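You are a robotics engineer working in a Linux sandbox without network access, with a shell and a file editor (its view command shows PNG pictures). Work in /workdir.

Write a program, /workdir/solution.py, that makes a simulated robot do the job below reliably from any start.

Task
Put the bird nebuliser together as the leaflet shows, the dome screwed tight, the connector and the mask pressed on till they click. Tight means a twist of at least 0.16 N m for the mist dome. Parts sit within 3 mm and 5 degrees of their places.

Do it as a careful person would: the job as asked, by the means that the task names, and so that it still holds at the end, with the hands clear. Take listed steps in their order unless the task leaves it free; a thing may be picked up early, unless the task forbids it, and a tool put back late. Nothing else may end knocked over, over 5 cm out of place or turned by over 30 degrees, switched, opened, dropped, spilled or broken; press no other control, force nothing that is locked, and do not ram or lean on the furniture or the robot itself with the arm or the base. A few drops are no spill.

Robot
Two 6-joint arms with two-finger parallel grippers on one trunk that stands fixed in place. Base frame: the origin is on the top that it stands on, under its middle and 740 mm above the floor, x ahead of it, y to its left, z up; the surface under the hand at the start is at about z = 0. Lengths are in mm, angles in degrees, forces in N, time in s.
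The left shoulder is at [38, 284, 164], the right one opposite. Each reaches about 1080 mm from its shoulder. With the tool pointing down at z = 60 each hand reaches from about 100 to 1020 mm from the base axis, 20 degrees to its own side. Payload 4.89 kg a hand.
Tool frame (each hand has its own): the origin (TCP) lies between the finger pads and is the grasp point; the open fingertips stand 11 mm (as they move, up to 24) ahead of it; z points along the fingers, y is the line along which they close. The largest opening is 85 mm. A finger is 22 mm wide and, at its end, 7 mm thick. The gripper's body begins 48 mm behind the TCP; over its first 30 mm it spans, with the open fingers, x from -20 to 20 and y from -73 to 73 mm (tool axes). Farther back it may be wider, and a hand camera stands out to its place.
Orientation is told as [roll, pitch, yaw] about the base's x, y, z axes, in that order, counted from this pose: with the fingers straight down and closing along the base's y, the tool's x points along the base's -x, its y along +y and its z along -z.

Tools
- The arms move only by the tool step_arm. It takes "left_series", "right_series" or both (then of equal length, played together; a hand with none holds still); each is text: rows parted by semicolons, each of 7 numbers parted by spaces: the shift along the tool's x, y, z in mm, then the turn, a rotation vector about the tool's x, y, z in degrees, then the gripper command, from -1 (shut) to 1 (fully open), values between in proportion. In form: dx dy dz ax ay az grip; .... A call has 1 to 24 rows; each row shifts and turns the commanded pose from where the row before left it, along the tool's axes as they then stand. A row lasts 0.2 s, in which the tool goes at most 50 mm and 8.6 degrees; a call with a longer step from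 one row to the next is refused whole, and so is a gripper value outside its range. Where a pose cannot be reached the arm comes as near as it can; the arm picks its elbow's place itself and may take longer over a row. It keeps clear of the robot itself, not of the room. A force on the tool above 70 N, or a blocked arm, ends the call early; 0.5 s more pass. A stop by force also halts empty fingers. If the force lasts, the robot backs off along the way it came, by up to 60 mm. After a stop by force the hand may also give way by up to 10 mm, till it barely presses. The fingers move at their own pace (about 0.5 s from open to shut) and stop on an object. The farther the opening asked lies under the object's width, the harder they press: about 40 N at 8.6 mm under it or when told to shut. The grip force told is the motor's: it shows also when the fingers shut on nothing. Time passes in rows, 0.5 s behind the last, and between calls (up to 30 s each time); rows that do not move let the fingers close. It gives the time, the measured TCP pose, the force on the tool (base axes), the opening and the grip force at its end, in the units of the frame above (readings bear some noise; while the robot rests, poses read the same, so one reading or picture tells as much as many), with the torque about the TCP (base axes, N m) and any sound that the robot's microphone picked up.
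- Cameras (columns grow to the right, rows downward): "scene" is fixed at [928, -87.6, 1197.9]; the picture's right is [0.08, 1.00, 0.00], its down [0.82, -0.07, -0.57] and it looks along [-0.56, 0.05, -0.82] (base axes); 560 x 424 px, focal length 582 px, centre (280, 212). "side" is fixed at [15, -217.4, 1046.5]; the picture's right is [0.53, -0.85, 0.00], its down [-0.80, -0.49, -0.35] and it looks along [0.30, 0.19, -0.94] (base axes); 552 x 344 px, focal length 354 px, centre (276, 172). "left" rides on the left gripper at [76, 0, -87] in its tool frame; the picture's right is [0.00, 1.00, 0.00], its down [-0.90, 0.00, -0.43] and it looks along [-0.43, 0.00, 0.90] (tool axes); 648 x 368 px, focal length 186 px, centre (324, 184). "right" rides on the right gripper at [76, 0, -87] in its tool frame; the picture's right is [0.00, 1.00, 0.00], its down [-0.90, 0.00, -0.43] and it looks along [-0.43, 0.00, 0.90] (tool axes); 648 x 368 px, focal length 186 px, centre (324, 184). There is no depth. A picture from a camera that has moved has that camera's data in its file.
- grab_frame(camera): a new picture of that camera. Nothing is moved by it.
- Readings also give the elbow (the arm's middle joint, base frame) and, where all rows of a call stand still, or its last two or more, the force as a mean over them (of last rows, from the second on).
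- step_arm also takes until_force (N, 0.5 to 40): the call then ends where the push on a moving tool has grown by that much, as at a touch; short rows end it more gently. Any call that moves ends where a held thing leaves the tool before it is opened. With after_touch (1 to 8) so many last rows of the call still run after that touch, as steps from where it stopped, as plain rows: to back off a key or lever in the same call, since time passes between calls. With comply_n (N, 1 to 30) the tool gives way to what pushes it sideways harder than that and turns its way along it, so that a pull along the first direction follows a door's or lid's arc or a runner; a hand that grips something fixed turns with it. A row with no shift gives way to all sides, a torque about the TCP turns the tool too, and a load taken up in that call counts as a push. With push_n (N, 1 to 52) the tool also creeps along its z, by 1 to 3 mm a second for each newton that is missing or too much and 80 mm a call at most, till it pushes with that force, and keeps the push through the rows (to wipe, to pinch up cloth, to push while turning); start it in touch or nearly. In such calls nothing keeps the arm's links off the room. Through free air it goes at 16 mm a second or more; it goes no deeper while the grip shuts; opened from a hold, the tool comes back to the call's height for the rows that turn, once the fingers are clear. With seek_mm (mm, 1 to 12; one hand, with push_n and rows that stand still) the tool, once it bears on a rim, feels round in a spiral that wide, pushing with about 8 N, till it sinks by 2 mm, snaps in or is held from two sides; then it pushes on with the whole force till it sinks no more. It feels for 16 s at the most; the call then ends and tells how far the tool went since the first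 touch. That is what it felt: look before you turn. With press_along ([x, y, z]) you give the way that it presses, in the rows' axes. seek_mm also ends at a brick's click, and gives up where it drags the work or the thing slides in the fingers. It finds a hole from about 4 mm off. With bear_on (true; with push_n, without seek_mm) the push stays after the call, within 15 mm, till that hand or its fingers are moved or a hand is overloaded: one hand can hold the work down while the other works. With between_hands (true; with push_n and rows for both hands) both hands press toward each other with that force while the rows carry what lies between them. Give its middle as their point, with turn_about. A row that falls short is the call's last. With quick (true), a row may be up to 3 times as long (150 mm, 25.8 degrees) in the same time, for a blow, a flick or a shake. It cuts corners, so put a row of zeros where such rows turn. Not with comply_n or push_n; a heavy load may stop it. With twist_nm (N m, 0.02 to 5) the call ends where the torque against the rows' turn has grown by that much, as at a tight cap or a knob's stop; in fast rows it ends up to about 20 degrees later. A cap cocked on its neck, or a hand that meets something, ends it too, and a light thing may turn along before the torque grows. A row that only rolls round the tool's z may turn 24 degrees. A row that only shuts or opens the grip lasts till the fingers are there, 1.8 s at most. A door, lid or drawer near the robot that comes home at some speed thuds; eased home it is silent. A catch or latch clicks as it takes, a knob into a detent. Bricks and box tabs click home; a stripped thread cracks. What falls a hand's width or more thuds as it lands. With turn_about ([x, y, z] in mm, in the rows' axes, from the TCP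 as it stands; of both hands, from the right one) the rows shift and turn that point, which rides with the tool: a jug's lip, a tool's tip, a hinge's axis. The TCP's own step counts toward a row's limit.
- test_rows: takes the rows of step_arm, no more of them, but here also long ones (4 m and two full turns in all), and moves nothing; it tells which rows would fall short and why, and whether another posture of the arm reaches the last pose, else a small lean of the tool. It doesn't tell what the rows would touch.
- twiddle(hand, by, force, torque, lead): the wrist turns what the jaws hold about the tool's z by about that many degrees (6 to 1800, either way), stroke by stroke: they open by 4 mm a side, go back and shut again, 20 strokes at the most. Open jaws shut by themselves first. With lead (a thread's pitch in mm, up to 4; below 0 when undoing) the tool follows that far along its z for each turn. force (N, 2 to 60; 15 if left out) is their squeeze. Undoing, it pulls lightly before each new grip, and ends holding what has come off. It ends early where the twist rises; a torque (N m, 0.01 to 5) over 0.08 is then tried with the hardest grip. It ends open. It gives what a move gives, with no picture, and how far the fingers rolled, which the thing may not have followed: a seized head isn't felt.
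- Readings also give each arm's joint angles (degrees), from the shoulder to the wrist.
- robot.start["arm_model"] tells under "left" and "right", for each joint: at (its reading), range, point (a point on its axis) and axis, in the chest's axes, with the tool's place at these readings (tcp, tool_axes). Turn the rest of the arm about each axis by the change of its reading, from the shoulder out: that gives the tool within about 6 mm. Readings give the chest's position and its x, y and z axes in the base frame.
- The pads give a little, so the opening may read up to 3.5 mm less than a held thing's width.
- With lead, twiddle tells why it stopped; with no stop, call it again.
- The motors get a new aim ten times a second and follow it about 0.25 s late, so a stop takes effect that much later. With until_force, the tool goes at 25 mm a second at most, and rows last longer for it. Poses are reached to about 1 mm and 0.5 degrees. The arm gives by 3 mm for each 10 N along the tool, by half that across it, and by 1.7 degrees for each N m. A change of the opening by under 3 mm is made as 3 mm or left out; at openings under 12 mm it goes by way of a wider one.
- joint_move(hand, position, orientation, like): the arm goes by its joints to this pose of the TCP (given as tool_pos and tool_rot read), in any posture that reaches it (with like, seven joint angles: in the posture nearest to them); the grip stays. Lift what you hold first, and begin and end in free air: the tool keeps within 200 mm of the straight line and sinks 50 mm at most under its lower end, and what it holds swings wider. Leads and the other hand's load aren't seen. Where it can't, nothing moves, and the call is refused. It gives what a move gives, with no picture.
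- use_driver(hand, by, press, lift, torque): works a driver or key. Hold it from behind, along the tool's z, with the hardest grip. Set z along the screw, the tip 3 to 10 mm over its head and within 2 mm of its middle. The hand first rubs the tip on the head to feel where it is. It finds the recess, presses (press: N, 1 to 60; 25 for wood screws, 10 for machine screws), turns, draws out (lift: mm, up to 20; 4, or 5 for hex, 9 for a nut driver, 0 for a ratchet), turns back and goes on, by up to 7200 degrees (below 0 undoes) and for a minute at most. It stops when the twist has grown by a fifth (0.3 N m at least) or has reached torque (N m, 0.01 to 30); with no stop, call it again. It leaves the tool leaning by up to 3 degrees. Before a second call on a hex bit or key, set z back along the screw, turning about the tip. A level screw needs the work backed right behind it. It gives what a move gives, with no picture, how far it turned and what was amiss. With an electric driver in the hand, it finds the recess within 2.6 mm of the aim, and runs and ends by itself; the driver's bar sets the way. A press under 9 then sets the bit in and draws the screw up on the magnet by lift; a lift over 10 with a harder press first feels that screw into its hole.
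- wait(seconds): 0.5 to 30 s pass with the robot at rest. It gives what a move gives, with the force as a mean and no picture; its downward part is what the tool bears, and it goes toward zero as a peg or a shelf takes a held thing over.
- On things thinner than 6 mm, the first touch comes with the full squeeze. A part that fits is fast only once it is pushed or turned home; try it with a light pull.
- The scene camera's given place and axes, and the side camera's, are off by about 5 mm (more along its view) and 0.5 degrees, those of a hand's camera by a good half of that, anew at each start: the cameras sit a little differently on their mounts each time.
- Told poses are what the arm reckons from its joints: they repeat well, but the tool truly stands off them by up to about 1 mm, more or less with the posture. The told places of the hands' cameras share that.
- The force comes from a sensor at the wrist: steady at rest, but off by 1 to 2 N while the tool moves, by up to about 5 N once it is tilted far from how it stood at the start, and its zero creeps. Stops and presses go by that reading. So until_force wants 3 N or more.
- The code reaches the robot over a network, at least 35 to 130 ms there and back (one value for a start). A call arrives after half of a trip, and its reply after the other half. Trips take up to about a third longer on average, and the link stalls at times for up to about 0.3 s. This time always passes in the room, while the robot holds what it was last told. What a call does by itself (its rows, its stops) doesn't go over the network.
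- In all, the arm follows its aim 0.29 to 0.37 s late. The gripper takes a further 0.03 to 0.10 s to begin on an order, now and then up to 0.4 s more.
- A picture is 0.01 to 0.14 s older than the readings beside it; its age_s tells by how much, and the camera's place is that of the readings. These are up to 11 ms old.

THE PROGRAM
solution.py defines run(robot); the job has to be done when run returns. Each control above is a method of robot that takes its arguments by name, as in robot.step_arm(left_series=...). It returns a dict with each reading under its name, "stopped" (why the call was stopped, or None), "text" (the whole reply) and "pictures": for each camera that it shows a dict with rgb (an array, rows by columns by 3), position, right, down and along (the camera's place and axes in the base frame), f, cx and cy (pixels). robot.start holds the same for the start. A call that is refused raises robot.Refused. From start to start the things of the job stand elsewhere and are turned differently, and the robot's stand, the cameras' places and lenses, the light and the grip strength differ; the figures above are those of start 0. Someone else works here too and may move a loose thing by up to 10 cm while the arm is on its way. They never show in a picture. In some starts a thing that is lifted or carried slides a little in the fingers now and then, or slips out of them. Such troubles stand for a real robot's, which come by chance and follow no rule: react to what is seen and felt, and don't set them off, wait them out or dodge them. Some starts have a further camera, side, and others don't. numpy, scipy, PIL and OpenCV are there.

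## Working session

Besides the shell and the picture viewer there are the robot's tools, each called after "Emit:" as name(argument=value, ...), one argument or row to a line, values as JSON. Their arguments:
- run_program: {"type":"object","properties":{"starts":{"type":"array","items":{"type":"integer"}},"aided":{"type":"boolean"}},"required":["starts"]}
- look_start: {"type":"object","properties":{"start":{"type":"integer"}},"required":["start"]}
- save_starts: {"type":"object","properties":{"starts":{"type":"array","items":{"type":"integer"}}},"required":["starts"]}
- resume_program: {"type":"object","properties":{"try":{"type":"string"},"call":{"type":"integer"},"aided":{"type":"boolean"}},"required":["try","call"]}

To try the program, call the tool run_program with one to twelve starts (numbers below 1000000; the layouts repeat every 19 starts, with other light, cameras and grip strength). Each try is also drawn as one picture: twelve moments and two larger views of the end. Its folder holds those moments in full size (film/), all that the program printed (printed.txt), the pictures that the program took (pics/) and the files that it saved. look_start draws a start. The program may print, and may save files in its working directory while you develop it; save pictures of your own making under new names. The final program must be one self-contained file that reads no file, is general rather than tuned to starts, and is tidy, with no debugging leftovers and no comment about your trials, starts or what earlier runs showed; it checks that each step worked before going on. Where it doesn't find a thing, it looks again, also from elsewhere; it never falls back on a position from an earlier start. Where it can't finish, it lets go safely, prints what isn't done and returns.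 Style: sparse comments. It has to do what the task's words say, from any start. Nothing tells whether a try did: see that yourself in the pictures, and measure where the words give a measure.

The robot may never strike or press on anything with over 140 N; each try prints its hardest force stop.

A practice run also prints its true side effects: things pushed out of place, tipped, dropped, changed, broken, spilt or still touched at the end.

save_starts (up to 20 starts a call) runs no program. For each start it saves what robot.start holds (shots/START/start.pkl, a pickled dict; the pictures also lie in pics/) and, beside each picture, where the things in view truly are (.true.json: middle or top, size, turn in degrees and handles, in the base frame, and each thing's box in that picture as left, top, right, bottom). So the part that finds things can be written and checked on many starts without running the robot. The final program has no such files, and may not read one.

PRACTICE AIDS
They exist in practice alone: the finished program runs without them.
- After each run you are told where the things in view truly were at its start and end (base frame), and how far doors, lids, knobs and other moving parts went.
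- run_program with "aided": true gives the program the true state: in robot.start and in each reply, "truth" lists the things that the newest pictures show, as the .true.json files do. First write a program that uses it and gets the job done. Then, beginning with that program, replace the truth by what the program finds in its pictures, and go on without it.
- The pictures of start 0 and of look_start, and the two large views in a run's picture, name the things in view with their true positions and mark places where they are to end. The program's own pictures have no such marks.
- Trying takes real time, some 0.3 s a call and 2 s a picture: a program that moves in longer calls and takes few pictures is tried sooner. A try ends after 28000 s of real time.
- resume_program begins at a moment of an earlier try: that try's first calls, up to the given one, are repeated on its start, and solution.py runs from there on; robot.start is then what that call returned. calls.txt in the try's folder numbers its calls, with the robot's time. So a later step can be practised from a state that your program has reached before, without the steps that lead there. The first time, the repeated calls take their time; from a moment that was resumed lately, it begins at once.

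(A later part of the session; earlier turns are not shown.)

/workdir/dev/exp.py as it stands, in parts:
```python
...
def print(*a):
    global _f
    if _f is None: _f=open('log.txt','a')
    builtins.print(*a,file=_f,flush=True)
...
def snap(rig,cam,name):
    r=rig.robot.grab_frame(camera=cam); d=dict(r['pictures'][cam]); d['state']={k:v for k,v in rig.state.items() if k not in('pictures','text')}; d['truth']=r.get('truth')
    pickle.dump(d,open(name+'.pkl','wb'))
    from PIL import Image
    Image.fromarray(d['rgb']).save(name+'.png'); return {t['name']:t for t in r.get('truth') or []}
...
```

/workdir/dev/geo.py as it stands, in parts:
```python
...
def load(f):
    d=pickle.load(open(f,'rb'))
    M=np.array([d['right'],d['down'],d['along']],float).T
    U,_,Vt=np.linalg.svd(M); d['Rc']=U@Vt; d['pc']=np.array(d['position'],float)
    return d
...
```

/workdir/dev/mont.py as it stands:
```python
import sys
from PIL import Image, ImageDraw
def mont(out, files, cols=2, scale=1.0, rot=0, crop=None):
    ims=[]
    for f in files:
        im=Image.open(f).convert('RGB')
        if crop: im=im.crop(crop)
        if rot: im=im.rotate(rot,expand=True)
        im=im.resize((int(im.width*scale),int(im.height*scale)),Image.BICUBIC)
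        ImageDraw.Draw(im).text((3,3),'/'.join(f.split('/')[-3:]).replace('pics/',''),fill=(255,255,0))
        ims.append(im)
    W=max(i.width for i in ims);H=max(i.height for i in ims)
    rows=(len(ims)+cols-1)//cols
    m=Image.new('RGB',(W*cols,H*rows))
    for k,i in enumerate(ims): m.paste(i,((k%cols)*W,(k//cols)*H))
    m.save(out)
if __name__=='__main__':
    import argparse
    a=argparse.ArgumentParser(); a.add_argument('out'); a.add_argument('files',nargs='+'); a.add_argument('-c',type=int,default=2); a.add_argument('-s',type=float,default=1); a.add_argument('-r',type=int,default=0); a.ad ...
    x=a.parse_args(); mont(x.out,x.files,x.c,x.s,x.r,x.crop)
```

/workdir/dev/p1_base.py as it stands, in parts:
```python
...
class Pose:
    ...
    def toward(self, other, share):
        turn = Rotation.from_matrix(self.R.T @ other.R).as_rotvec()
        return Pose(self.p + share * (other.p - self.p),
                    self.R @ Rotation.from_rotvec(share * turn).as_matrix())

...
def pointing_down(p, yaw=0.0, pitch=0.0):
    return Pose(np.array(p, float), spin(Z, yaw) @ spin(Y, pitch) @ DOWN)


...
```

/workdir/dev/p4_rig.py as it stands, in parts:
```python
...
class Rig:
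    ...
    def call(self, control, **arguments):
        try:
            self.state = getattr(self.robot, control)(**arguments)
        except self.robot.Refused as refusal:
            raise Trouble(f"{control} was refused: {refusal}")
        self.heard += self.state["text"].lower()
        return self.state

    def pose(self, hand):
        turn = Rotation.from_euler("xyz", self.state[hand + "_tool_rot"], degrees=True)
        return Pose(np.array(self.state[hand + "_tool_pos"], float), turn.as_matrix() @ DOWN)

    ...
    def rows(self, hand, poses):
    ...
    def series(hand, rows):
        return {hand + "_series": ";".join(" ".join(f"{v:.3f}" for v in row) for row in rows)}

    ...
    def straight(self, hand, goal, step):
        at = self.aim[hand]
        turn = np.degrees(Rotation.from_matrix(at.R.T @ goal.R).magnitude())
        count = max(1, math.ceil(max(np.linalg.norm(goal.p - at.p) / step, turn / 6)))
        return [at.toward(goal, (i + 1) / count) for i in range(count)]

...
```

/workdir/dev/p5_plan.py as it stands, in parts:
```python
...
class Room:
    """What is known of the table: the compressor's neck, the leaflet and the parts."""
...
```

View /workdir/tmp/a.png

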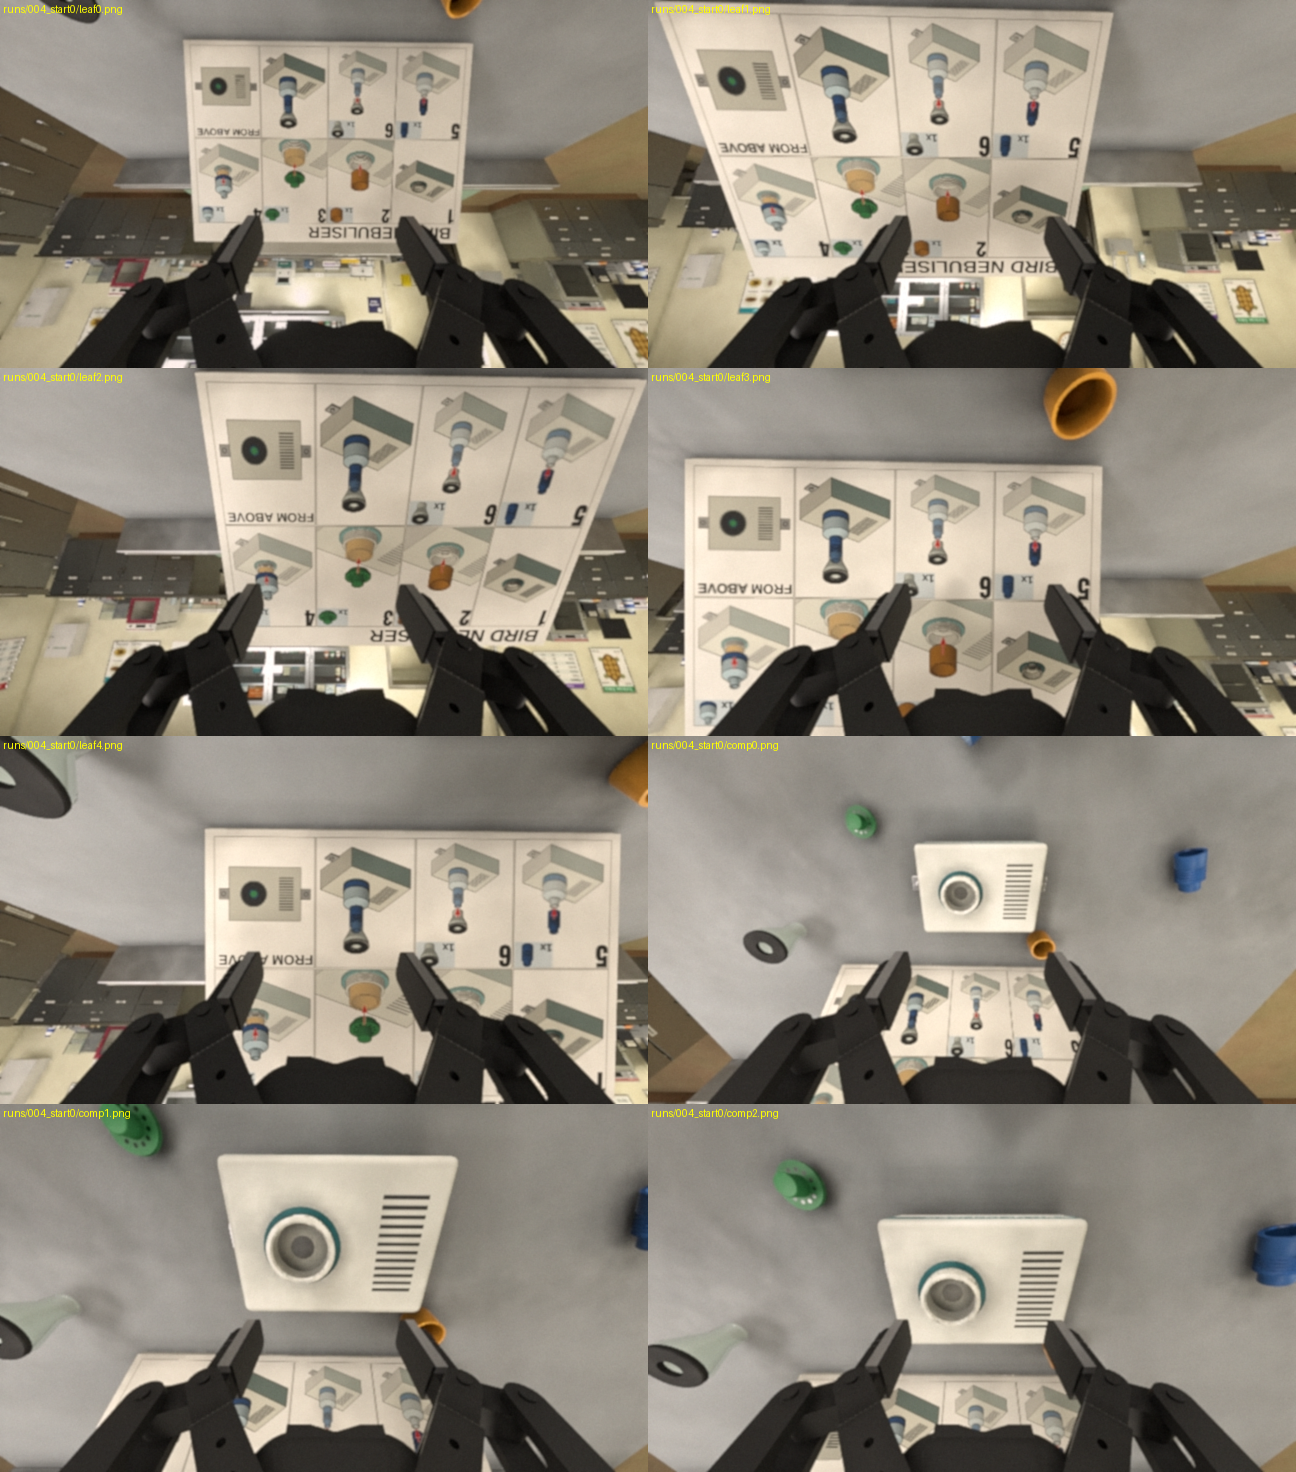

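View /workdir/tmp/b.png

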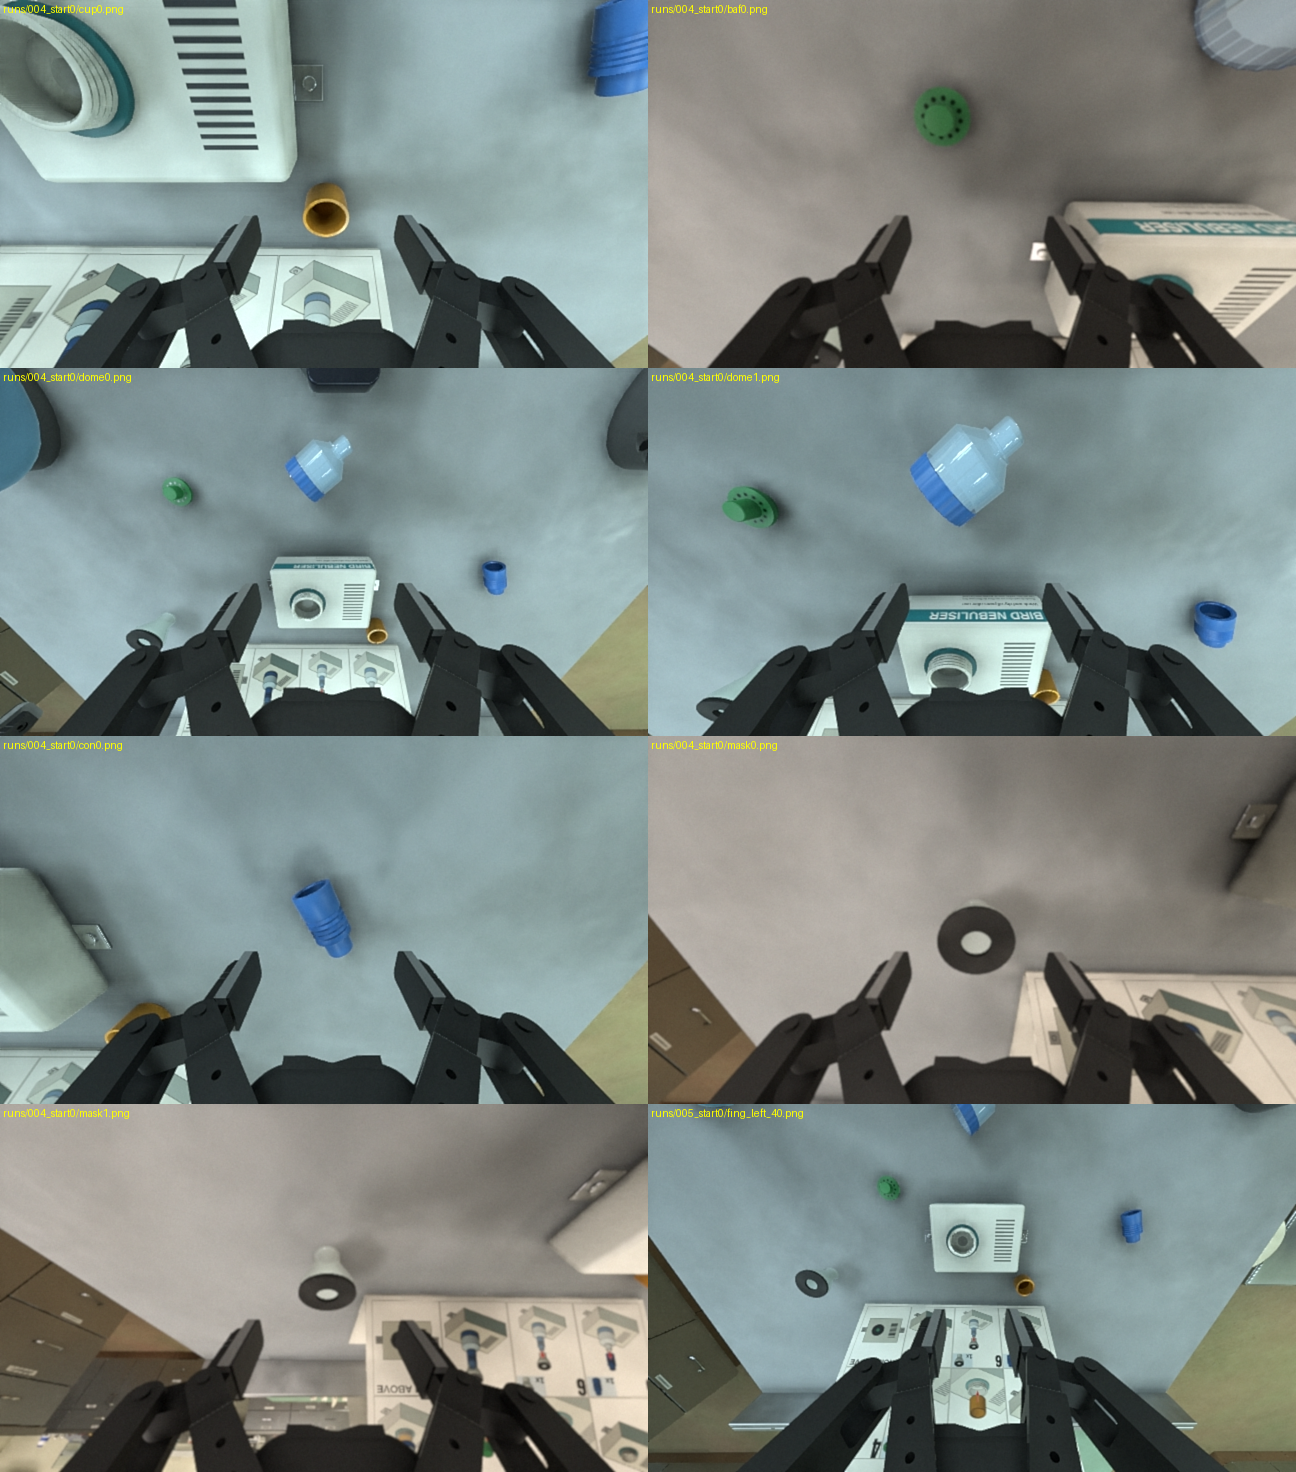

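```bash
cd /workdir; python3 dev/mont.py tmp/a.png $(for i in $(seq 1 18); do echo shots/$i/pics/000_left.png; done) -c 3 -s 0.75; ls shots/1/pics; python3 - <<'E'
import pickle
for i in range(19):
    s=pickle.load(open(f'/workdir/shots/{i}/start.pkl','rb'))
    p=s['pictures']['left']; q=s['pictures']['right']
    print(i,s['chest position'],s['arm_model']['right']['point'][0],p['f'],q['f'],p['rgb'].shape,q['rgb'].shape,p['cx'],p['cy'],list(s['pictures']), s['left_tool_pos'],s['left_tool_rot'],s['right_tool_pos'])
E
```

```text
000_left.json
000_left.png
000_left.true.json
000_right.json
000_right.png
000_right.true.json
000_scene.json
000_scene.png
000_scene.true.json
000_side.json
000_side.png
000_side.true.json
0 [-0.1, 0.0, 164.0] [60.0, -420.0, 0.0] 186.0 186.0 (368, 648, 3) (368, 648, 3) 324.0 184.0 ['scene', 'right', 'left', 'side'] [520.5, 209.1, 303.6] [0.0, 0.0, -0.1] [503.8, -246.9, 342.5]
1 [0.2, 0.3, 164.0] [60.0, -420.0, 0.0] 186.0 186.0 (368, 648, 3) (368, 648, 3) 324.0 184.0 ['scene', 'right', 'left', 'side'] [583.0, 389.7, 278.9] [0.1, 0.0, 0.0] [543.4, -139.2, 281.9]
2 [0.1, 0.1, 163.9] [60.0, -420.0, 0.0] 186.0 186.0 (368, 648, 3) (368, 648, 3) 324.0 184.0 ['scene', 'right', 'left', 'side'] [526.6, 191.8, 363.7] [0.0, 0.0, -0.1] [528.8, -186.9, 322.6]
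3 [-0.1, -0.1, 163.9] [60.0, -420.0, 0.0] 186.0 186.0 (368, 648, 3) (368, 648, 3) 324.0 184.0 ['scene', 'right', 'left', 'side'] [521.4, 206.4, 347.5] [0.0, 0.2, -0.1] [583.8, -196.5, 305.8]
4 [-0.0, 0.0, 164.1] [60.0, -420.0, 0.0] 186.0 186.0 (368, 648, 3) (368, 648, 3) 324.0 184.0 ['scene', 'right', 'left', 'side'] [537.8, 160.4, 355.2] [0.0, 0.0, 0.1] [536.5, -317.5, 355.9]
5 [-0.1, -0.0, 164.1] [60.0, -420.0, 0.0] 186.0 186.0 (368, 648, 3) (368, 648, 3) 324.0 184.0 ['scene', 'right', 'left', 'side'] [627.8, 301.0, 264.3] [0.0, 0.0, 0.0] [532.9, -176.5, 289.5]
6 [0.0, 0.1, 164.1] [60.0, -420.0, 0.0] 186.0 186.0 (368, 648, 3) (368, 648, 3) 324.0 184.0 ['scene', 'right', 'left', 'side'] [553.7, 92.8, 329.6] [0.0, -0.1, 0.1] [548.6, -397.4, 263.2]
7 [-0.0, -0.0, 163.9] [60.0, -420.0, 0.0] 186.0 186.0 (368, 648, 3) (368, 648, 3) 324.0 184.0 ['scene', 'right', 'left', 'side'] [644.5, 363.3, 324.6] [0.0, 0.0, 0.0] [540.9, -147.6, 328.7]
8 [-0.1, -0.0, 164.0] [60.0, -420.0, 0.0] 186.0 186.0 (368, 648, 3) (368, 648, 3) 324.0 184.0 ['scene', 'right', 'left', 'side'] [593.9, 266.7, 330.5] [0.0, 0.0, 0.0] [538.4, -158.6, 339.0]
9 [-0.0, -0.1, 164.0] [60.0, -420.0, 0.0] 186.0 186.0 (368, 648, 3) (368, 648, 3) 324.0 184.0 ['scene', 'right', 'left', 'side'] [536.5, 164.5, 357.9] [-0.1, -0.1, 0.0] [607.9, -346.9, 279.6]
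10 [-0.0, -0.0, 164.1] [60.0, -420.0, 0.0] 186.0 186.0 (368, 648, 3) (368, 648, 3) 324.0 184.0 ['scene', 'right', 'left', 'side'] [544.8, 132.7, 266.3] [0.0, 0.0, 0.0] [532.6, -298.5, 352.3]
11 [-0.0, 0.0, 164.1] [60.0, -420.0, 0.0] 186.0 186.0 (368, 648, 3) (368, 648, 3) 324.0 184.0 ['scene', 'right', 'left', 'side'] [492.2, 546.8, 295.5] [0.0, 0.0, 0.0] [468.3, 78.3, 269.2]
12 [-0.0, -0.0, 164.0] [60.0, -420.0, 0.0] 186.0 186.0 (368, 648, 3) (368, 648, 3) 324.0 184.0 ['scene', 'right', 'left', 'side'] [487.8, 366.5, 312.3] [0.0, 0.0, 0.0] [474.1, -28.0, 360.4]
13 [0.1, 0.1, 164.2] [60.0, -420.0, 0.0] 186.0 186.0 (368, 648, 3) (368, 648, 3) 324.0 184.0 ['scene', 'right', 'left', 'side'] [385.9, -45.8, 342.3] [0.0, 0.0, 0.0] [452.4, -638.4, 267.9]
14 [0.3, 0.1, 163.9] [60.0, -420.0, 0.0] 186.0 186.0 (368, 648, 3) (368, 648, 3) 324.0 184.0 ['scene', 'right', 'left', 'side'] [601.0, 412.0, 280.9] [0.0, 0.0, 0.0] [468.3, -79.8, 345.4]
15 [0.1, -0.0, 163.8] [60.0, -420.0, 0.0] 186.0 186.0 (368, 648, 3) (368, 648, 3) 324.0 184.0 ['scene', 'right', 'left', 'side'] [575.5, 498.0, 316.4] [0.0, 0.1, 0.0] [462.8, -104.9, 362.2]
16 [-0.1, 0.0, 163.9] [60.0, -420.0, 0.0] 186.0 186.0 (368, 648, 3) (368, 648, 3) 324.0 184.0 ['scene', 'right', 'left', 'side'] [545.8, 130.4, 305.0] [0.0, 0.0, 0.1] [523.4, -299.6, 341.3]
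17 [0.1, 0.0, 163.9] [60.0, -420.0, 0.0] 186.0 186.0 (368, 648, 3) (368, 648, 3) 324.0 184.0 ['scene', 'right', 'left', 'side'] [494.0, 400.6, 276.2] [0.0, 0.1, 0.0] [553.5, -91.4, 321.2]
18 [-0.1, 0.0, 163.9] [60.0, -420.0, 0.0] 186.0 186.0 (368, 648, 3) (368, 648, 3) 324.0 184.0 ['scene', 'right', 'left', 'side'] [540.0, 152.2, 269.6] [0.0, 0.0, 0.0] [497.7, -258.5, 305.6]
```

View /workdir/tmp/a.png

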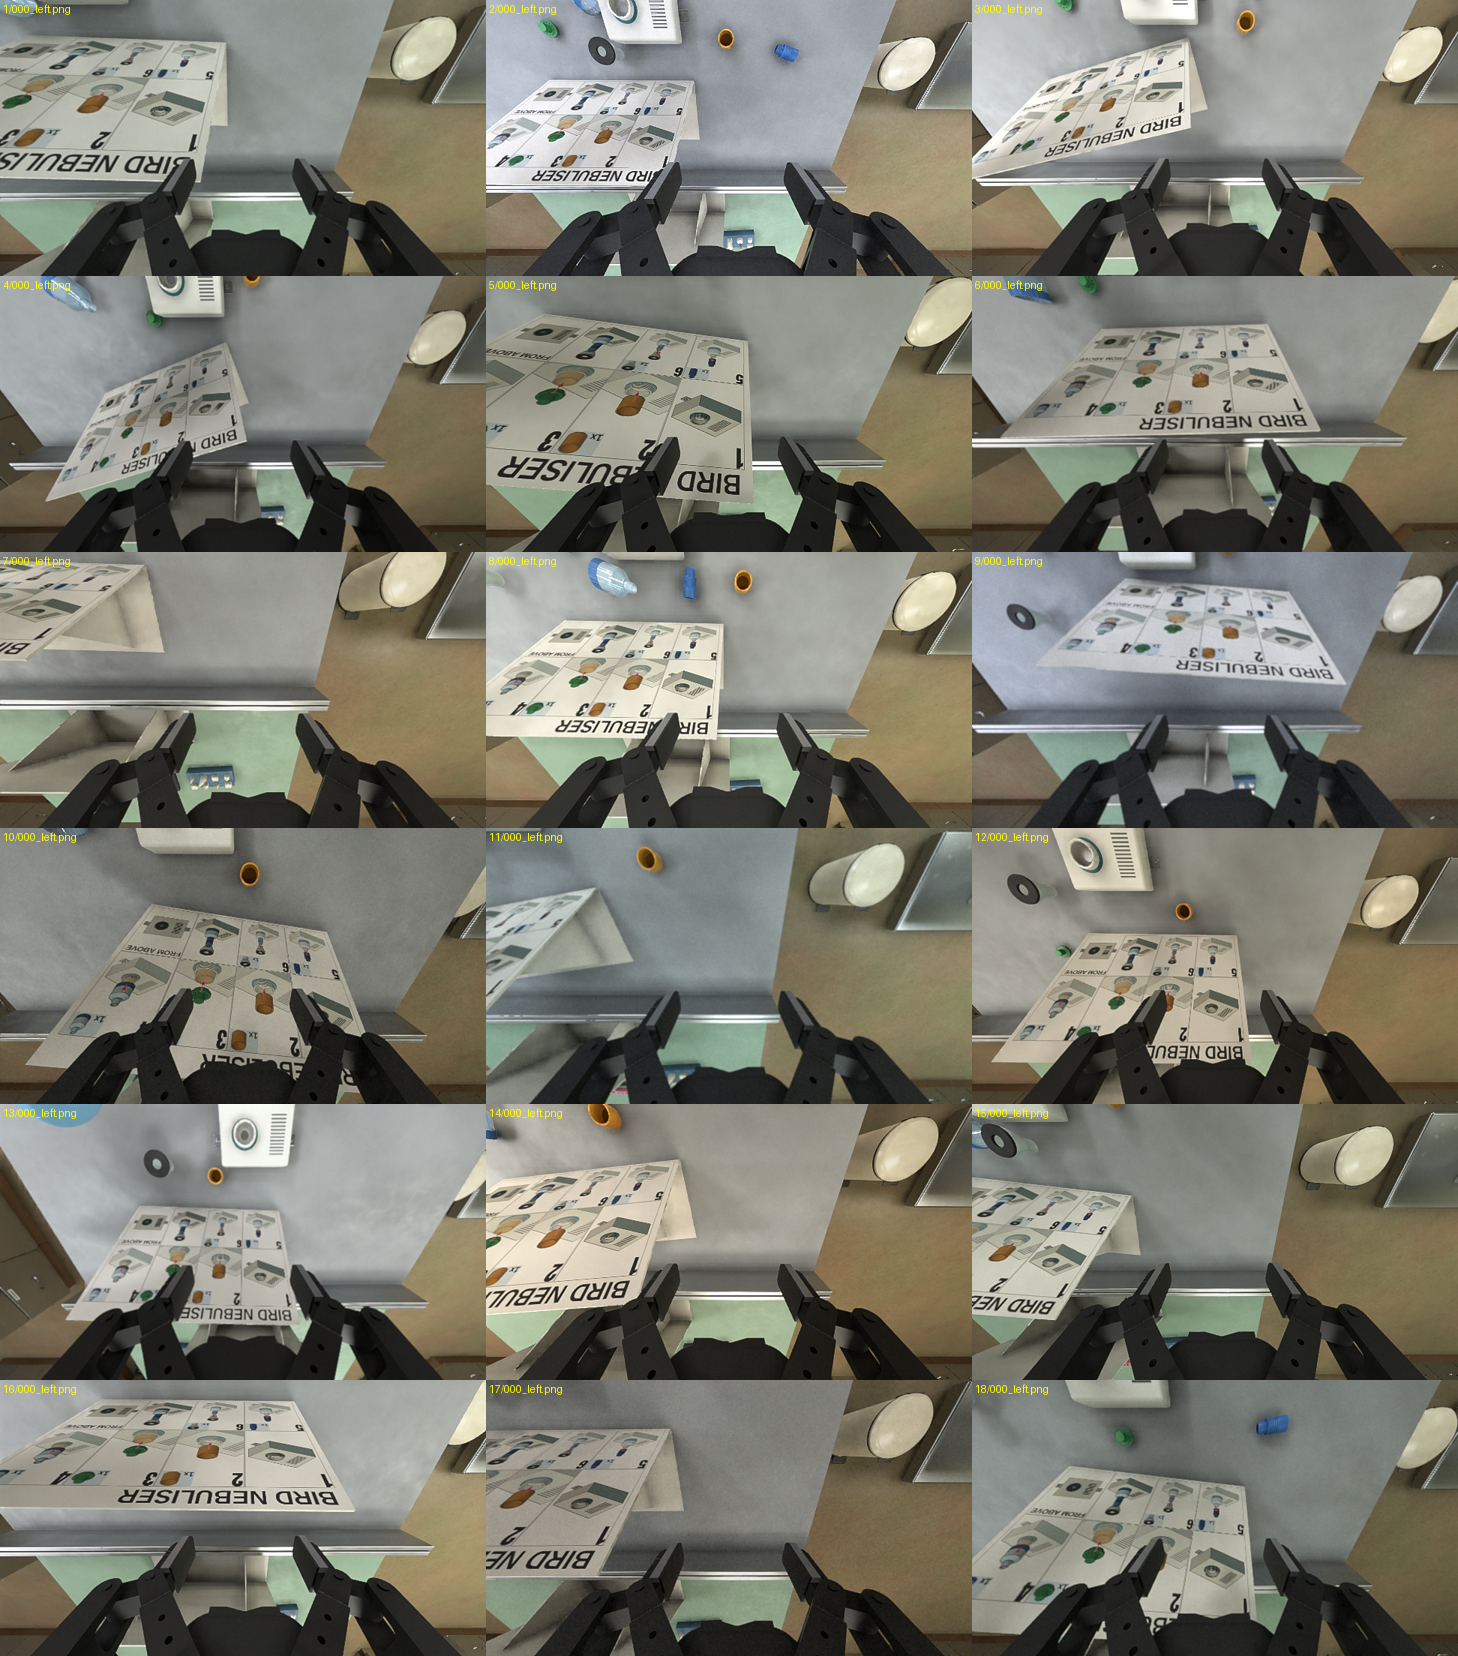

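```bash
cd /workdir; python3 - <<'E'
import json,glob
for i in range(19):
    T={}
    for f in glob.glob(f'/workdir/shots/{i}/pics/*.true.json'):
        for t in json.load(open(f))['things']:
            if t['name']=='leaflet' and t['centre'][0]>700: continue
            T[t['name']]=t
    print(i,' | '.join('%s %d,%d,%d'%(n[-4:],t['centre'][0],t['centre'][1],t['yaw']) for n,t in sorted(T.items())))
E
cat > solution.py <<'E'
import sys
sys.path.insert(0,'/workdir/dev')
from exp import *
def together(rig,goals):
    n=max(len(rig.straight(h,g,45)) for h,g in goals.items())
    a={}
    for h,g in goals.items(): a.update(rig.series(h,rig.rows(h,[rig.aim[h].toward(g,(i+1)/n) for i in range(n)])))
    r=rig.call('step_arm',**a); print(r['stopped'])
    for h,g in goals.items(): rig.aim[h]=rig.pose(h)
def run(robot):
    room=Room(); rig=Rig(robot,room)
    together(rig,{h:pointing_down([*rig.pose(h).p[:2],400]) for h in HANDS})
    for h in HANDS: snap(rig,h,'up_'+h)
    together(rig,{'left':pointing_down([290,200,400]),'right':pointing_down([290,-200,400])})
    for h in HANDS: snap(rig,h,'sv_'+h)
    together(rig,{'left':pointing_down([380,200,380],0,-15),'right':pointing_down([380,-200,380],0,-15)})
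    for h in HANDS: snap(rig,h,'sw_'+h)
    snap(rig,'scene','scene')
E
```

```text
0 mask 410,-330,-117 | flet 582,-63,-91 |  cup 428,89,155 | ffle 244,-172,22 | dome 127,-14,129 | ctor 307,281,25
1 mask 263,-156,125 | flet 541,139,-92 |  cup 324,234,-136 | ffle 230,-64,15 | dome 384,-37,74 | ctor 194,265,-16
2 mask 411,-114,99 | flet 573,-124,-90 |  cup 381,181,-77 | ffle 357,-265,141 | dome 289,-146,-132 | ctor 408,338,-108
3 mask 147,-263,76 | flet 507,-44,-76 |  cup 338,280,89 | ffle 294,-146,107 | dome 136,-177,0 | ctor 261,308,-6
4 mask 180,-109,59 | flet 608,-49,-70 |  cup 310,183,-20 | ffle 392,-67,-26 | dome 352,-227,54 | ctor 235,-1,52
5 mask 300,-23,98 | flet 610,123,-97 |  cup 397,253,137 | ffle 250,-187,76 | dome 426,-227,-179 | ctor 298,266,-132
6 mask 175,-196,36 | flet 520,18,-89 |  cup 187,284,142 | ffle 341,-192,-72 | dome 337,-311,178 | ctor 114,133,-38
7 mask 165,-223,66 | flet 545,-73,-91 |  cup 340,220,156 | ffle 286,133,-69 | dome 380,-147,-167 | ctor 219,128,58
8 mask 424,-291,71 | flet 611,40,-91 |  cup 432,297,123 | ffle 358,-86,86 | dome 434,14,70 | ctor 434,174,173
9 mask 446,-315,164 | flet 465,141,-94 |  cup 290,195,-48 | ffle 287,-237,120 | dome 79,-130,-123 | ctor 132,218,5
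10 mask 205,-312,-58 | flet 606,119,-98 |  cup 425,146,-85 | ffle 111,1,52 | dome 322,-186,-163 | ctor 197,105,-50
11 mask 290,-22,-20 | flet 516,42,-81 |  cup 340,379,-95 | ffle 117,-130,-126 | dome 83,96,111 | ctor 204,298,-179
12 mask 388,-47,-88 | flet 593,219,-91 |  cup 435,290,-164 | ffle 546,-81,-3 | dome 229,9,-27 | ctor 179,357,-164
13 mask 283,-246,147 | flet 493,-149,-92 |  cup 309,-116,54 | ffle 98,-278,102 | dome 86,-150,-99 | ctor 82,101,0
14 mask 305,-83,163 | flet 612,103,-84 |  cup 424,174,-148 | ffle 206,138,-130 | dome 419,-78,157 | ctor 151,270,36
15 mask 433,49,-76 | flet 619,47,-97 |  cup 345,277,-101 | ffle 216,-140,-129 | dome 415,-67,-85 | ctor 261,245,101
16 mask 317,-314,52 | flet 470,31,-91 |  cup 284,-96,90 | ffle 109,-48,-110 | dome 264,-190,107 | ctor 253,389,14
17 mask 308,-91,-61 | flet 471,61,-90 |  cup 91,189,-76 | ffle 85,48,-57 | dome 166,-158,26 | ctor 169,232,63
18 mask 369,-339,-109 | flet 619,8,-97 |  cup 227,122,32 | ffle 440,-41,124 | dome 167,-50,-155 | ctor 421,269,-81
```

Emit:
run_program(
  starts=[0,1,2,3,4,5,6,7,8,9],
  aided=true,
)

```text
start 0: the program ran to its end; ended at 6 s after 10 calls; force stops 0; side effects: none; picture: runs/017_start0/film.png
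truly, at the start (base frame, mm): medicine cup middle [428.0, 89.0, 16.0], turned 155.0 degrees; mist baffle middle [244.0, -172.0, 13.0], turned 22.0 degrees; mist dome middle [127.0, -14.0, 29.0], turned 129.0 degrees; ribbed connector middle [307.0, 281.0, 15.0], turned 25.0 degrees; beak mask middle [410.0, -330.0, 30.0], turned -117.0 degrees; leaflet middle [582.0, -63.0, 133.0], turned -91.0 degrees
truly, at the end (base frame, mm): medicine cup middle [428.0, 89.0, 16.0], turned 155.0 degrees; mist baffle middle [244.0, -172.0, 13.0], turned 22.0 degrees; mist dome middle [127.0, -14.0, 29.0], turned 129.0 degrees; ribbed connector middle [307.0, 281.0, 15.0], turned 25.0 degrees; beak mask middle [410.0, -330.0, 30.0], turned -117.0 degrees; leaflet middle [582.0, -63.0, 133.0], turned -91.0 degrees

start 1: the program ran to its end; ended at 6 s after 10 calls; force stops 0; side effects: none; picture: runs/017_start1/film.png
truly, at the start (base frame, mm): medicine cup middle [324.0, 234.0, 16.0], turned -136.0 degrees; mist baffle middle [230.0, -64.0, 13.0], turned 15.0 degrees; mist dome middle [384.0, -37.0, 29.0], turned 74.0 degrees; ribbed connector middle [194.0, 265.0, 15.0], turned -16.0 degrees; beak mask middle [263.0, -156.0, 30.0], turned 125.0 degrees; leaflet middle [541.0, 139.0, 133.0], turned -92.0 degrees
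truly, at the end (base frame, mm): medicine cup middle [324.0, 234.0, 16.0], turned -136.0 degrees; mist baffle middle [230.0, -64.0, 13.0], turned 15.0 degrees; mist dome middle [384.0, -37.0, 29.0], turned 74.0 degrees; ribbed connector middle [194.0, 265.0, 15.0], turned -16.0 degrees; beak mask middle [263.0, -156.0, 30.0], turned 125.0 degrees; leaflet middle [541.0, 139.0, 133.0], turned -92.0 degrees

start 2: the program ran to its end; ended at 7 s after 10 calls; force stops 0; side effects: none; picture: runs/017_start2/film.png
truly, at the start (base frame, mm): medicine cup middle [381.0, 181.0, 16.0], turned -77.0 degrees; mist baffle middle [357.0, -265.0, 13.0], turned 141.0 degrees; mist dome middle [289.0, -146.0, 29.0], turned -132.0 degrees; ribbed connector middle [408.0, 338.0, 15.0], turned -108.0 degrees; beak mask middle [411.0, -114.0, 30.0], turned 99.0 degrees; leaflet middle [573.0, -124.0, 133.0], turned -90.0 degrees
truly, at the end (base frame, mm): medicine cup middle [381.0, 181.0, 16.0], turned -77.0 degrees; mist baffle middle [357.0, -265.0, 13.0], turned 141.0 degrees; mist dome middle [289.0, -146.0, 29.0], turned -132.0 degrees; ribbed connector middle [408.0, 338.0, 15.0], turned -108.0 degrees; beak mask middle [411.0, -114.0, 30.0], turned 99.0 degrees; leaflet middle [573.0, -124.0, 133.0], turned -90.0 degrees

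start 3: the program ran to its end; ended at 7 s after 10 calls; force stops 0; side effects: none; picture: runs/017_start3/film.png
truly, at the start (base frame, mm): medicine cup middle [338.0, 280.0, 16.0], turned 89.0 degrees; mist baffle middle [294.0, -146.0, 13.0], turned 107.0 degrees; mist dome middle [136.0, -177.0, 29.0], turned 0.0 degrees; ribbed connector middle [261.0, 308.0, 15.0], turned -6.0 degrees; beak mask middle [147.0, -263.0, 30.0], turned 76.0 degrees; leaflet middle [507.0, -44.0, 133.0], turned -76.0 degrees
truly, at the end (base frame, mm): medicine cup middle [338.0, 280.0, 16.0], turned 89.0 degrees; mist baffle middle [294.0, -146.0, 13.0], turned 107.0 degrees; mist dome middle [136.0, -177.0, 29.0], turned 0.0 degrees; ribbed connector middle [261.0, 308.0, 15.0], turned -6.0 degrees; beak mask middle [147.0, -263.0, 30.0], turned 76.0 degrees; leaflet middle [507.0, -44.0, 133.0], turned -76.0 degrees

start 4: the program ran to its end; ended at 6 s after 10 calls; force stops 0; side effects: none; picture: runs/017_start4/film.png
truly, at the start (base frame, mm): medicine cup middle [310.0, 183.0, 16.0], turned -20.0 degrees; mist baffle middle [392.0, -67.0, 13.0], turned -26.0 degrees; mist dome middle [352.0, -227.0, 29.0], turned 54.0 degrees; ribbed connector middle [235.0, -1.0, 15.0], turned 52.0 degrees; beak mask middle [180.0, -109.0, 30.0], turned 59.0 degrees; leaflet middle [608.0, -49.0, 133.0], turned -70.0 degrees
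truly, at the end (base frame, mm): medicine cup middle [310.0, 183.0, 16.0], turned -20.0 degrees; mist baffle middle [392.0, -67.0, 13.0], turned -26.0 degrees; mist dome middle [352.0, -227.0, 29.0], turned 54.0 degrees; ribbed connector middle [235.0, -1.0, 15.0], turned 52.0 degrees; beak mask middle [180.0, -109.0, 30.0], turned 59.0 degrees; leaflet middle [608.0, -49.0, 133.0], turned -70.0 degrees

start 5: the program ran to its end; ended at 7 s after 10 calls; force stops 0; side effects: none; picture: runs/017_start5/film.png
truly, at the start (base frame, mm): medicine cup middle [397.0, 253.0, 16.0], turned 137.0 degrees; mist baffle middle [250.0, -187.0, 13.0], turned 76.0 degrees; mist dome middle [426.0, -227.0, 29.0], turned -179.0 degrees; ribbed connector middle [298.0, 266.0, 15.0], turned -132.0 degrees; beak mask middle [300.0, -23.0, 30.0], turned 98.0 degrees; leaflet middle [610.0, 123.0, 133.0], turned -97.0 degrees; leaflet middle [948.0, 60.0, 133.0], turned 90.0 degrees
truly, at the end (base frame, mm): medicine cup middle [397.0, 253.0, 16.0], turned 137.0 degrees; mist baffle middle [250.0, -187.0, 13.0], turned 76.0 degrees; mist dome middle [426.0, -227.0, 29.0], turned -179.0 degrees; ribbed connector middle [298.0, 266.0, 15.0], turned -132.0 degrees; beak mask middle [300.0, -23.0, 30.0], turned 98.0 degrees; leaflet middle [610.0, 123.0, 133.0], turned -97.0 degrees

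start 6: the program ran to its end; ended at 7 s after 10 calls; force stops 0; side effects: none; picture: runs/017_start6/film.png
truly, at the start (base frame, mm): medicine cup middle [187.0, 284.0, 16.0], turned 142.0 degrees; mist baffle middle [341.0, -192.0, 13.0], turned -72.0 degrees; mist dome middle [337.0, -311.0, 29.0], turned 178.0 degrees; ribbed connector middle [114.0, 133.0, 15.0], turned -38.0 degrees; beak mask middle [175.0, -196.0, 30.0], turned 36.0 degrees; leaflet middle [520.0, 18.0, 133.0], turned -89.0 degrees; leaflet middle [848.0, 10.0, 133.0], turned 90.0 degrees
truly, at the end (base frame, mm): medicine cup middle [187.0, 284.0, 16.0], turned 142.0 degrees; mist baffle middle [341.0, -192.0, 13.0], turned -72.0 degrees; mist dome middle [337.0, -311.0, 29.0], turned 178.0 degrees; ribbed connector middle [114.0, 133.0, 15.0], turned -38.0 degrees; beak mask middle [175.0, -196.0, 30.0], turned 36.0 degrees; leaflet middle [520.0, 18.0, 133.0], turned -89.0 degrees

start 7: the program ran to its end; ended at 6 s after 10 calls; force stops 0; side effects: none; picture: runs/017_start7/film.png
truly, at the start (base frame, mm): medicine cup middle [340.0, 220.0, 16.0], turned 156.0 degrees; mist baffle middle [286.0, 133.0, 13.0], turned -69.0 degrees; mist dome middle [380.0, -147.0, 29.0], turned -167.0 degrees; ribbed connector middle [219.0, 128.0, 15.0], turned 58.0 degrees; beak mask middle [165.0, -223.0, 30.0], turned 66.0 degrees; leaflet middle [545.0, -73.0, 133.0], turned -91.0 degrees
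truly, at the end (base frame, mm): medicine cup middle [340.0, 220.0, 16.0], turned 156.0 degrees; mist baffle middle [286.0, 133.0, 13.0], turned -69.0 degrees; mist dome middle [380.0, -147.0, 29.0], turned -167.0 degrees; ribbed connector middle [219.0, 128.0, 15.0], turned 58.0 degrees; beak mask middle [165.0, -223.0, 30.0], turned 66.0 degrees; leaflet middle [545.0, -73.0, 133.0], turned -91.0 degrees

start 8: the program ran to its end; ended at 6 s after 10 calls; force stops 0; side effects: none; picture: runs/017_start8/film.png
truly, at the start (base frame, mm): medicine cup middle [432.0, 297.0, 16.0], turned 123.0 degrees; mist baffle middle [358.0, -86.0, 13.0], turned 86.0 degrees; mist dome middle [434.0, 14.0, 29.0], turned 70.0 degrees; ribbed connector middle [434.0, 174.0, 15.0], turned 173.0 degrees; beak mask middle [424.0, -291.0, 30.0], turned 71.0 degrees; leaflet middle [611.0, 40.0, 133.0], turned -91.0 degrees
truly, at the end (base frame, mm): medicine cup middle [432.0, 297.0, 16.0], turned 123.0 degrees; mist baffle middle [358.0, -86.0, 13.0], turned 86.0 degrees; mist dome middle [434.0, 14.0, 29.0], turned 70.0 degrees; ribbed connector middle [434.0, 174.0, 15.0], turned 173.0 degrees; beak mask middle [424.0, -291.0, 30.0], turned 71.0 degrees; leaflet middle [611.0, 40.0, 133.0], turned -91.0 degrees

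start 9: the program ran to its end; ended at 8 s after 10 calls; force stops 0; side effects: none; picture: runs/017_start9/film.png
truly, at the start (base frame, mm): medicine cup middle [290.0, 195.0, 16.0], turned -48.0 degrees; mist baffle middle [287.0, -237.0, 13.0], turned 120.0 degrees; mist dome middle [79.0, -130.0, 29.0], turned -123.0 degrees; ribbed connector middle [132.0, 218.0, 15.0], turned 5.0 degrees; beak mask middle [446.0, -315.0, 30.0], turned 164.0 degrees; leaflet middle [465.0, 141.0, 133.0], turned -94.0 degrees
truly, at the end (base frame, mm): medicine cup middle [290.0, 195.0, 16.0], turned -48.0 degrees; mist baffle middle [287.0, -237.0, 13.0], turned 120.0 degrees; mist dome middle [79.0, -130.0, 29.0], turned -123.0 degrees; ribbed connector middle [132.0, 218.0, 15.0], turned 5.0 degrees; beak mask middle [446.0, -315.0, 30.0], turned 164.0 degrees; leaflet middle [465.0, 141.0, 133.0], turned -94.0 degrees
```

Emit:
run_program(
  starts=[10,11,12,13,14,15,16,17,18],
  aided=true,
)

```text
start 10: the program ran to its end; ended at 8 s after 10 calls; force stops 0; side effects: none; picture: runs/018_start10/film.png
truly, at the start (base frame, mm): medicine cup middle [425.0, 146.0, 16.0], turned -85.0 degrees; mist baffle middle [111.0, 1.0, 13.0], turned 52.0 degrees; mist dome middle [322.0, -186.0, 29.0], turned -163.0 degrees; ribbed connector middle [197.0, 105.0, 15.0], turned -50.0 degrees; beak mask middle [205.0, -312.0, 30.0], turned -58.0 degrees; leaflet middle [606.0, 119.0, 133.0], turned -98.0 degrees
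truly, at the end (base frame, mm): medicine cup middle [425.0, 146.0, 16.0], turned -85.0 degrees; mist baffle middle [111.0, 1.0, 13.0], turned 52.0 degrees; mist dome middle [322.0, -186.0, 29.0], turned -163.0 degrees; ribbed connector middle [197.0, 105.0, 15.0], turned -50.0 degrees; beak mask middle [205.0, -312.0, 30.0], turned -58.0 degrees; leaflet middle [606.0, 119.0, 133.0], turned -98.0 degrees

start 11: the program ran to its end; ended at 7 s after 10 calls; force stops 0; side effects: none; picture: runs/018_start11/film.png
truly, at the start (base frame, mm): medicine cup middle [340.0, 379.0, 16.0], turned -95.0 degrees; mist baffle middle [117.0, -130.0, 13.0], turned -126.0 degrees; mist dome middle [83.0, 96.0, 29.0], turned 111.0 degrees; ribbed connector middle [204.0, 298.0, 15.0], turned -179.0 degrees; beak mask middle [290.0, -22.0, 30.0], turned -20.0 degrees; leaflet middle [516.0, 42.0, 133.0], turned -81.0 degrees; leaflet middle [848.0, 60.0, 133.0], turned 90.0 degrees
truly, at the end (base frame, mm): medicine cup middle [340.0, 379.0, 16.0], turned -95.0 degrees; mist baffle middle [117.0, -130.0, 13.0], turned -126.0 degrees; mist dome middle [83.0, 96.0, 29.0], turned 111.0 degrees; ribbed connector middle [204.0, 298.0, 15.0], turned -179.0 degrees; beak mask middle [290.0, -22.0, 30.0], turned -20.0 degrees; leaflet middle [516.0, 42.0, 133.0], turned -81.0 degrees

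start 12: the program ran to its end; ended at 7 s after 10 calls; force stops 0; side effects: none; picture: runs/018_start12/film.png
truly, at the start (base frame, mm): medicine cup middle [435.0, 290.0, 16.0], turned -164.0 degrees; mist baffle middle [546.0, -81.0, 13.0], turned -3.0 degrees; mist dome middle [229.0, 9.0, 29.0], turned -27.0 degrees; ribbed connector middle [179.0, 357.0, 15.0], turned -164.0 degrees; beak mask middle [388.0, -47.0, 30.0], turned -88.0 degrees; leaflet middle [593.0, 219.0, 133.0], turned -91.0 degrees
truly, at the end (base frame, mm): medicine cup middle [435.0, 290.0, 16.0], turned -164.0 degrees; mist baffle middle [546.0, -81.0, 13.0], turned -3.0 degrees; mist dome middle [229.0, 9.0, 29.0], turned -27.0 degrees; ribbed connector middle [179.0, 357.0, 15.0], turned -164.0 degrees; beak mask middle [388.0, -47.0, 30.0], turned -88.0 degrees; leaflet middle [593.0, 219.0, 133.0], turned -91.0 degrees

start 13: the program ran to its end; ended at 7 s after 10 calls; force stops 0; side effects: none; picture: runs/018_start13/film.png
truly, at the start (base frame, mm): medicine cup middle [309.0, -116.0, 16.0], turned 54.0 degrees; mist baffle middle [98.0, -278.0, 13.0], turned 102.0 degrees; mist dome middle [86.0, -150.0, 29.0], turned -99.0 degrees; ribbed connector middle [82.0, 101.0, 15.0], turned 0.0 degrees; beak mask middle [283.0, -246.0, 30.0], turned 147.0 degrees; leaflet middle [493.0, -149.0, 133.0], turned -92.0 degrees
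truly, at the end (base frame, mm): medicine cup middle [309.0, -116.0, 16.0], turned 54.0 degrees; mist baffle middle [98.0, -278.0, 13.0], turned 102.0 degrees; mist dome middle [86.0, -150.0, 29.0], turned -99.0 degrees; ribbed connector middle [82.0, 101.0, 15.0], turned 0.0 degrees; beak mask middle [283.0, -246.0, 30.0], turned 147.0 degrees; leaflet middle [493.0, -149.0, 133.0], turned -92.0 degrees

start 14: the program ran to its end; ended at 7 s after 10 calls; force stops 0; side effects: none; picture: runs/018_start14/film.png
truly, at the start (base frame, mm): medicine cup middle [424.0, 174.0, 16.0], turned -148.0 degrees; mist baffle middle [206.0, 138.0, 13.0], turned -130.0 degrees; mist dome middle [419.0, -78.0, 29.0], turned 157.0 degrees; ribbed connector middle [151.0, 270.0, 15.0], turned 36.0 degrees; beak mask middle [305.0, -83.0, 30.0], turned 163.0 degrees; leaflet middle [612.0, 103.0, 133.0], turned -84.0 degrees
truly, at the end (base frame, mm): medicine cup middle [424.0, 174.0, 16.0], turned -148.0 degrees; mist baffle middle [206.0, 138.0, 13.0], turned -130.0 degrees; mist dome middle [419.0, -78.0, 29.0], turned 157.0 degrees; ribbed connector middle [151.0, 270.0, 15.0], turned 36.0 degrees; beak mask middle [305.0, -83.0, 30.0], turned 163.0 degrees; leaflet middle [612.0, 103.0, 133.0], turned -84.0 degrees

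start 15: the program ran to its end; ended at 7 s after 10 calls; force stops 0; side effects: none; picture: runs/018_start15/film.png
truly, at the start (base frame, mm): medicine cup middle [345.0, 277.0, 16.0], turned -101.0 degrees; mist baffle middle [216.0, -140.0, 13.0], turned -129.0 degrees; mist dome middle [415.0, -67.0, 29.0], turned -85.0 degrees; ribbed connector middle [261.0, 245.0, 15.0], turned 101.0 degrees; beak mask middle [433.0, 49.0, 30.0], turned -76.0 degrees; leaflet middle [619.0, 47.0, 133.0], turned -97.0 degrees
truly, at the end (base frame, mm): medicine cup middle [345.0, 277.0, 16.0], turned -101.0 degrees; mist baffle middle [216.0, -140.0, 13.0], turned -129.0 degrees; mist dome middle [415.0, -67.0, 29.0], turned -85.0 degrees; ribbed connector middle [261.0, 245.0, 15.0], turned 101.0 degrees; beak mask middle [433.0, 49.0, 30.0], turned -76.0 degrees; leaflet middle [619.0, 47.0, 133.0], turned -97.0 degrees

start 16: the program ran to its end; ended at 7 s after 10 calls; force stops 0; side effects: none; picture: runs/018_start16/film.png
truly, at the start (base frame, mm): medicine cup middle [284.0, -96.0, 16.0], turned 90.0 degrees; mist baffle middle [109.0, -48.0, 13.0], turned -110.0 degrees; mist dome middle [264.0, -190.0, 29.0], turned 107.0 degrees; ribbed connector middle [253.0, 389.0, 15.0], turned 14.0 degrees; beak mask middle [317.0, -314.0, 30.0], turned 52.0 degrees; leaflet middle [470.0, 31.0, 133.0], turned -91.0 degrees; leaflet middle [848.0, 10.0, 133.0], turned 90.0 degrees
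truly, at the end (base frame, mm): medicine cup middle [284.0, -96.0, 16.0], turned 90.0 degrees; mist baffle middle [109.0, -48.0, 13.0], turned -110.0 degrees; mist dome middle [264.0, -190.0, 29.0], turned 107.0 degrees; ribbed connector middle [253.0, 389.0, 15.0], turned 14.0 degrees; beak mask middle [317.0, -314.0, 30.0], turned 52.0 degrees; leaflet middle [470.0, 31.0, 133.0], turned -91.0 degrees

start 17: the program ran to its end; ended at 7 s after 10 calls; force stops 0; side effects: none; picture: runs/018_start17/film.png
truly, at the start (base frame, mm): medicine cup middle [91.0, 189.0, 16.0], turned -76.0 degrees; mist baffle middle [85.0, 48.0, 13.0], turned -57.0 degrees; mist dome middle [166.0, -158.0, 29.0], turned 26.0 degrees; ribbed connector middle [169.0, 232.0, 15.0], turned 63.0 degrees; beak mask middle [308.0, -91.0, 30.0], turned -61.0 degrees; leaflet middle [471.0, 61.0, 133.0], turned -90.0 degrees; leaflet middle [848.0, 10.0, 133.0], turned 90.0 degrees
truly, at the end (base frame, mm): medicine cup middle [91.0, 189.0, 16.0], turned -76.0 degrees; mist baffle middle [85.0, 48.0, 13.0], turned -57.0 degrees; mist dome middle [166.0, -158.0, 29.0], turned 26.0 degrees; ribbed connector middle [169.0, 232.0, 15.0], turned 63.0 degrees; beak mask middle [308.0, -91.0, 30.0], turned -61.0 degrees; leaflet middle [471.0, 61.0, 133.0], turned -90.0 degrees

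start 18: the program ran to its end; ended at 6 s after 10 calls; force stops 0; side effects: none; picture: runs/018_start18/film.png
truly, at the start (base frame, mm): medicine cup middle [227.0, 122.0, 16.0], turned 32.0 degrees; mist baffle middle [440.0, -41.0, 13.0], turned 124.0 degrees; mist dome middle [167.0, -50.0, 29.0], turned -155.0 degrees; ribbed connector middle [421.0, 269.0, 15.0], turned -81.0 degrees; beak mask middle [369.0, -339.0, 30.0], turned -109.0 degrees; leaflet middle [619.0, 8.0, 133.0], turned -97.0 degrees
truly, at the end (base frame, mm): medicine cup middle [227.0, 122.0, 16.0], turned 32.0 degrees; mist baffle middle [440.0, -41.0, 13.0], turned 124.0 degrees; mist dome middle [167.0, -50.0, 29.0], turned -155.0 degrees; ribbed connector middle [421.0, 269.0, 15.0], turned -81.0 degrees; beak mask middle [369.0, -339.0, 30.0], turned -109.0 degrees; leaflet middle [619.0, 8.0, 133.0], turned -97.0 degrees
```

```bash
cd /workdir; python3 dev/mont.py tmp/a.png $(for i in 0 1 4 9 12 13; do echo runs/017_start$i/sv_left.png runs/018_start$i/sv_left.png runs/017_start$i/sv_right.png runs/018_start$i/sv_right.png; done | tr ' ' '\n' | while read f; do [ -f $f ] && echo $f; done) -c 2 -s 1
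```

```text
(no output)
```

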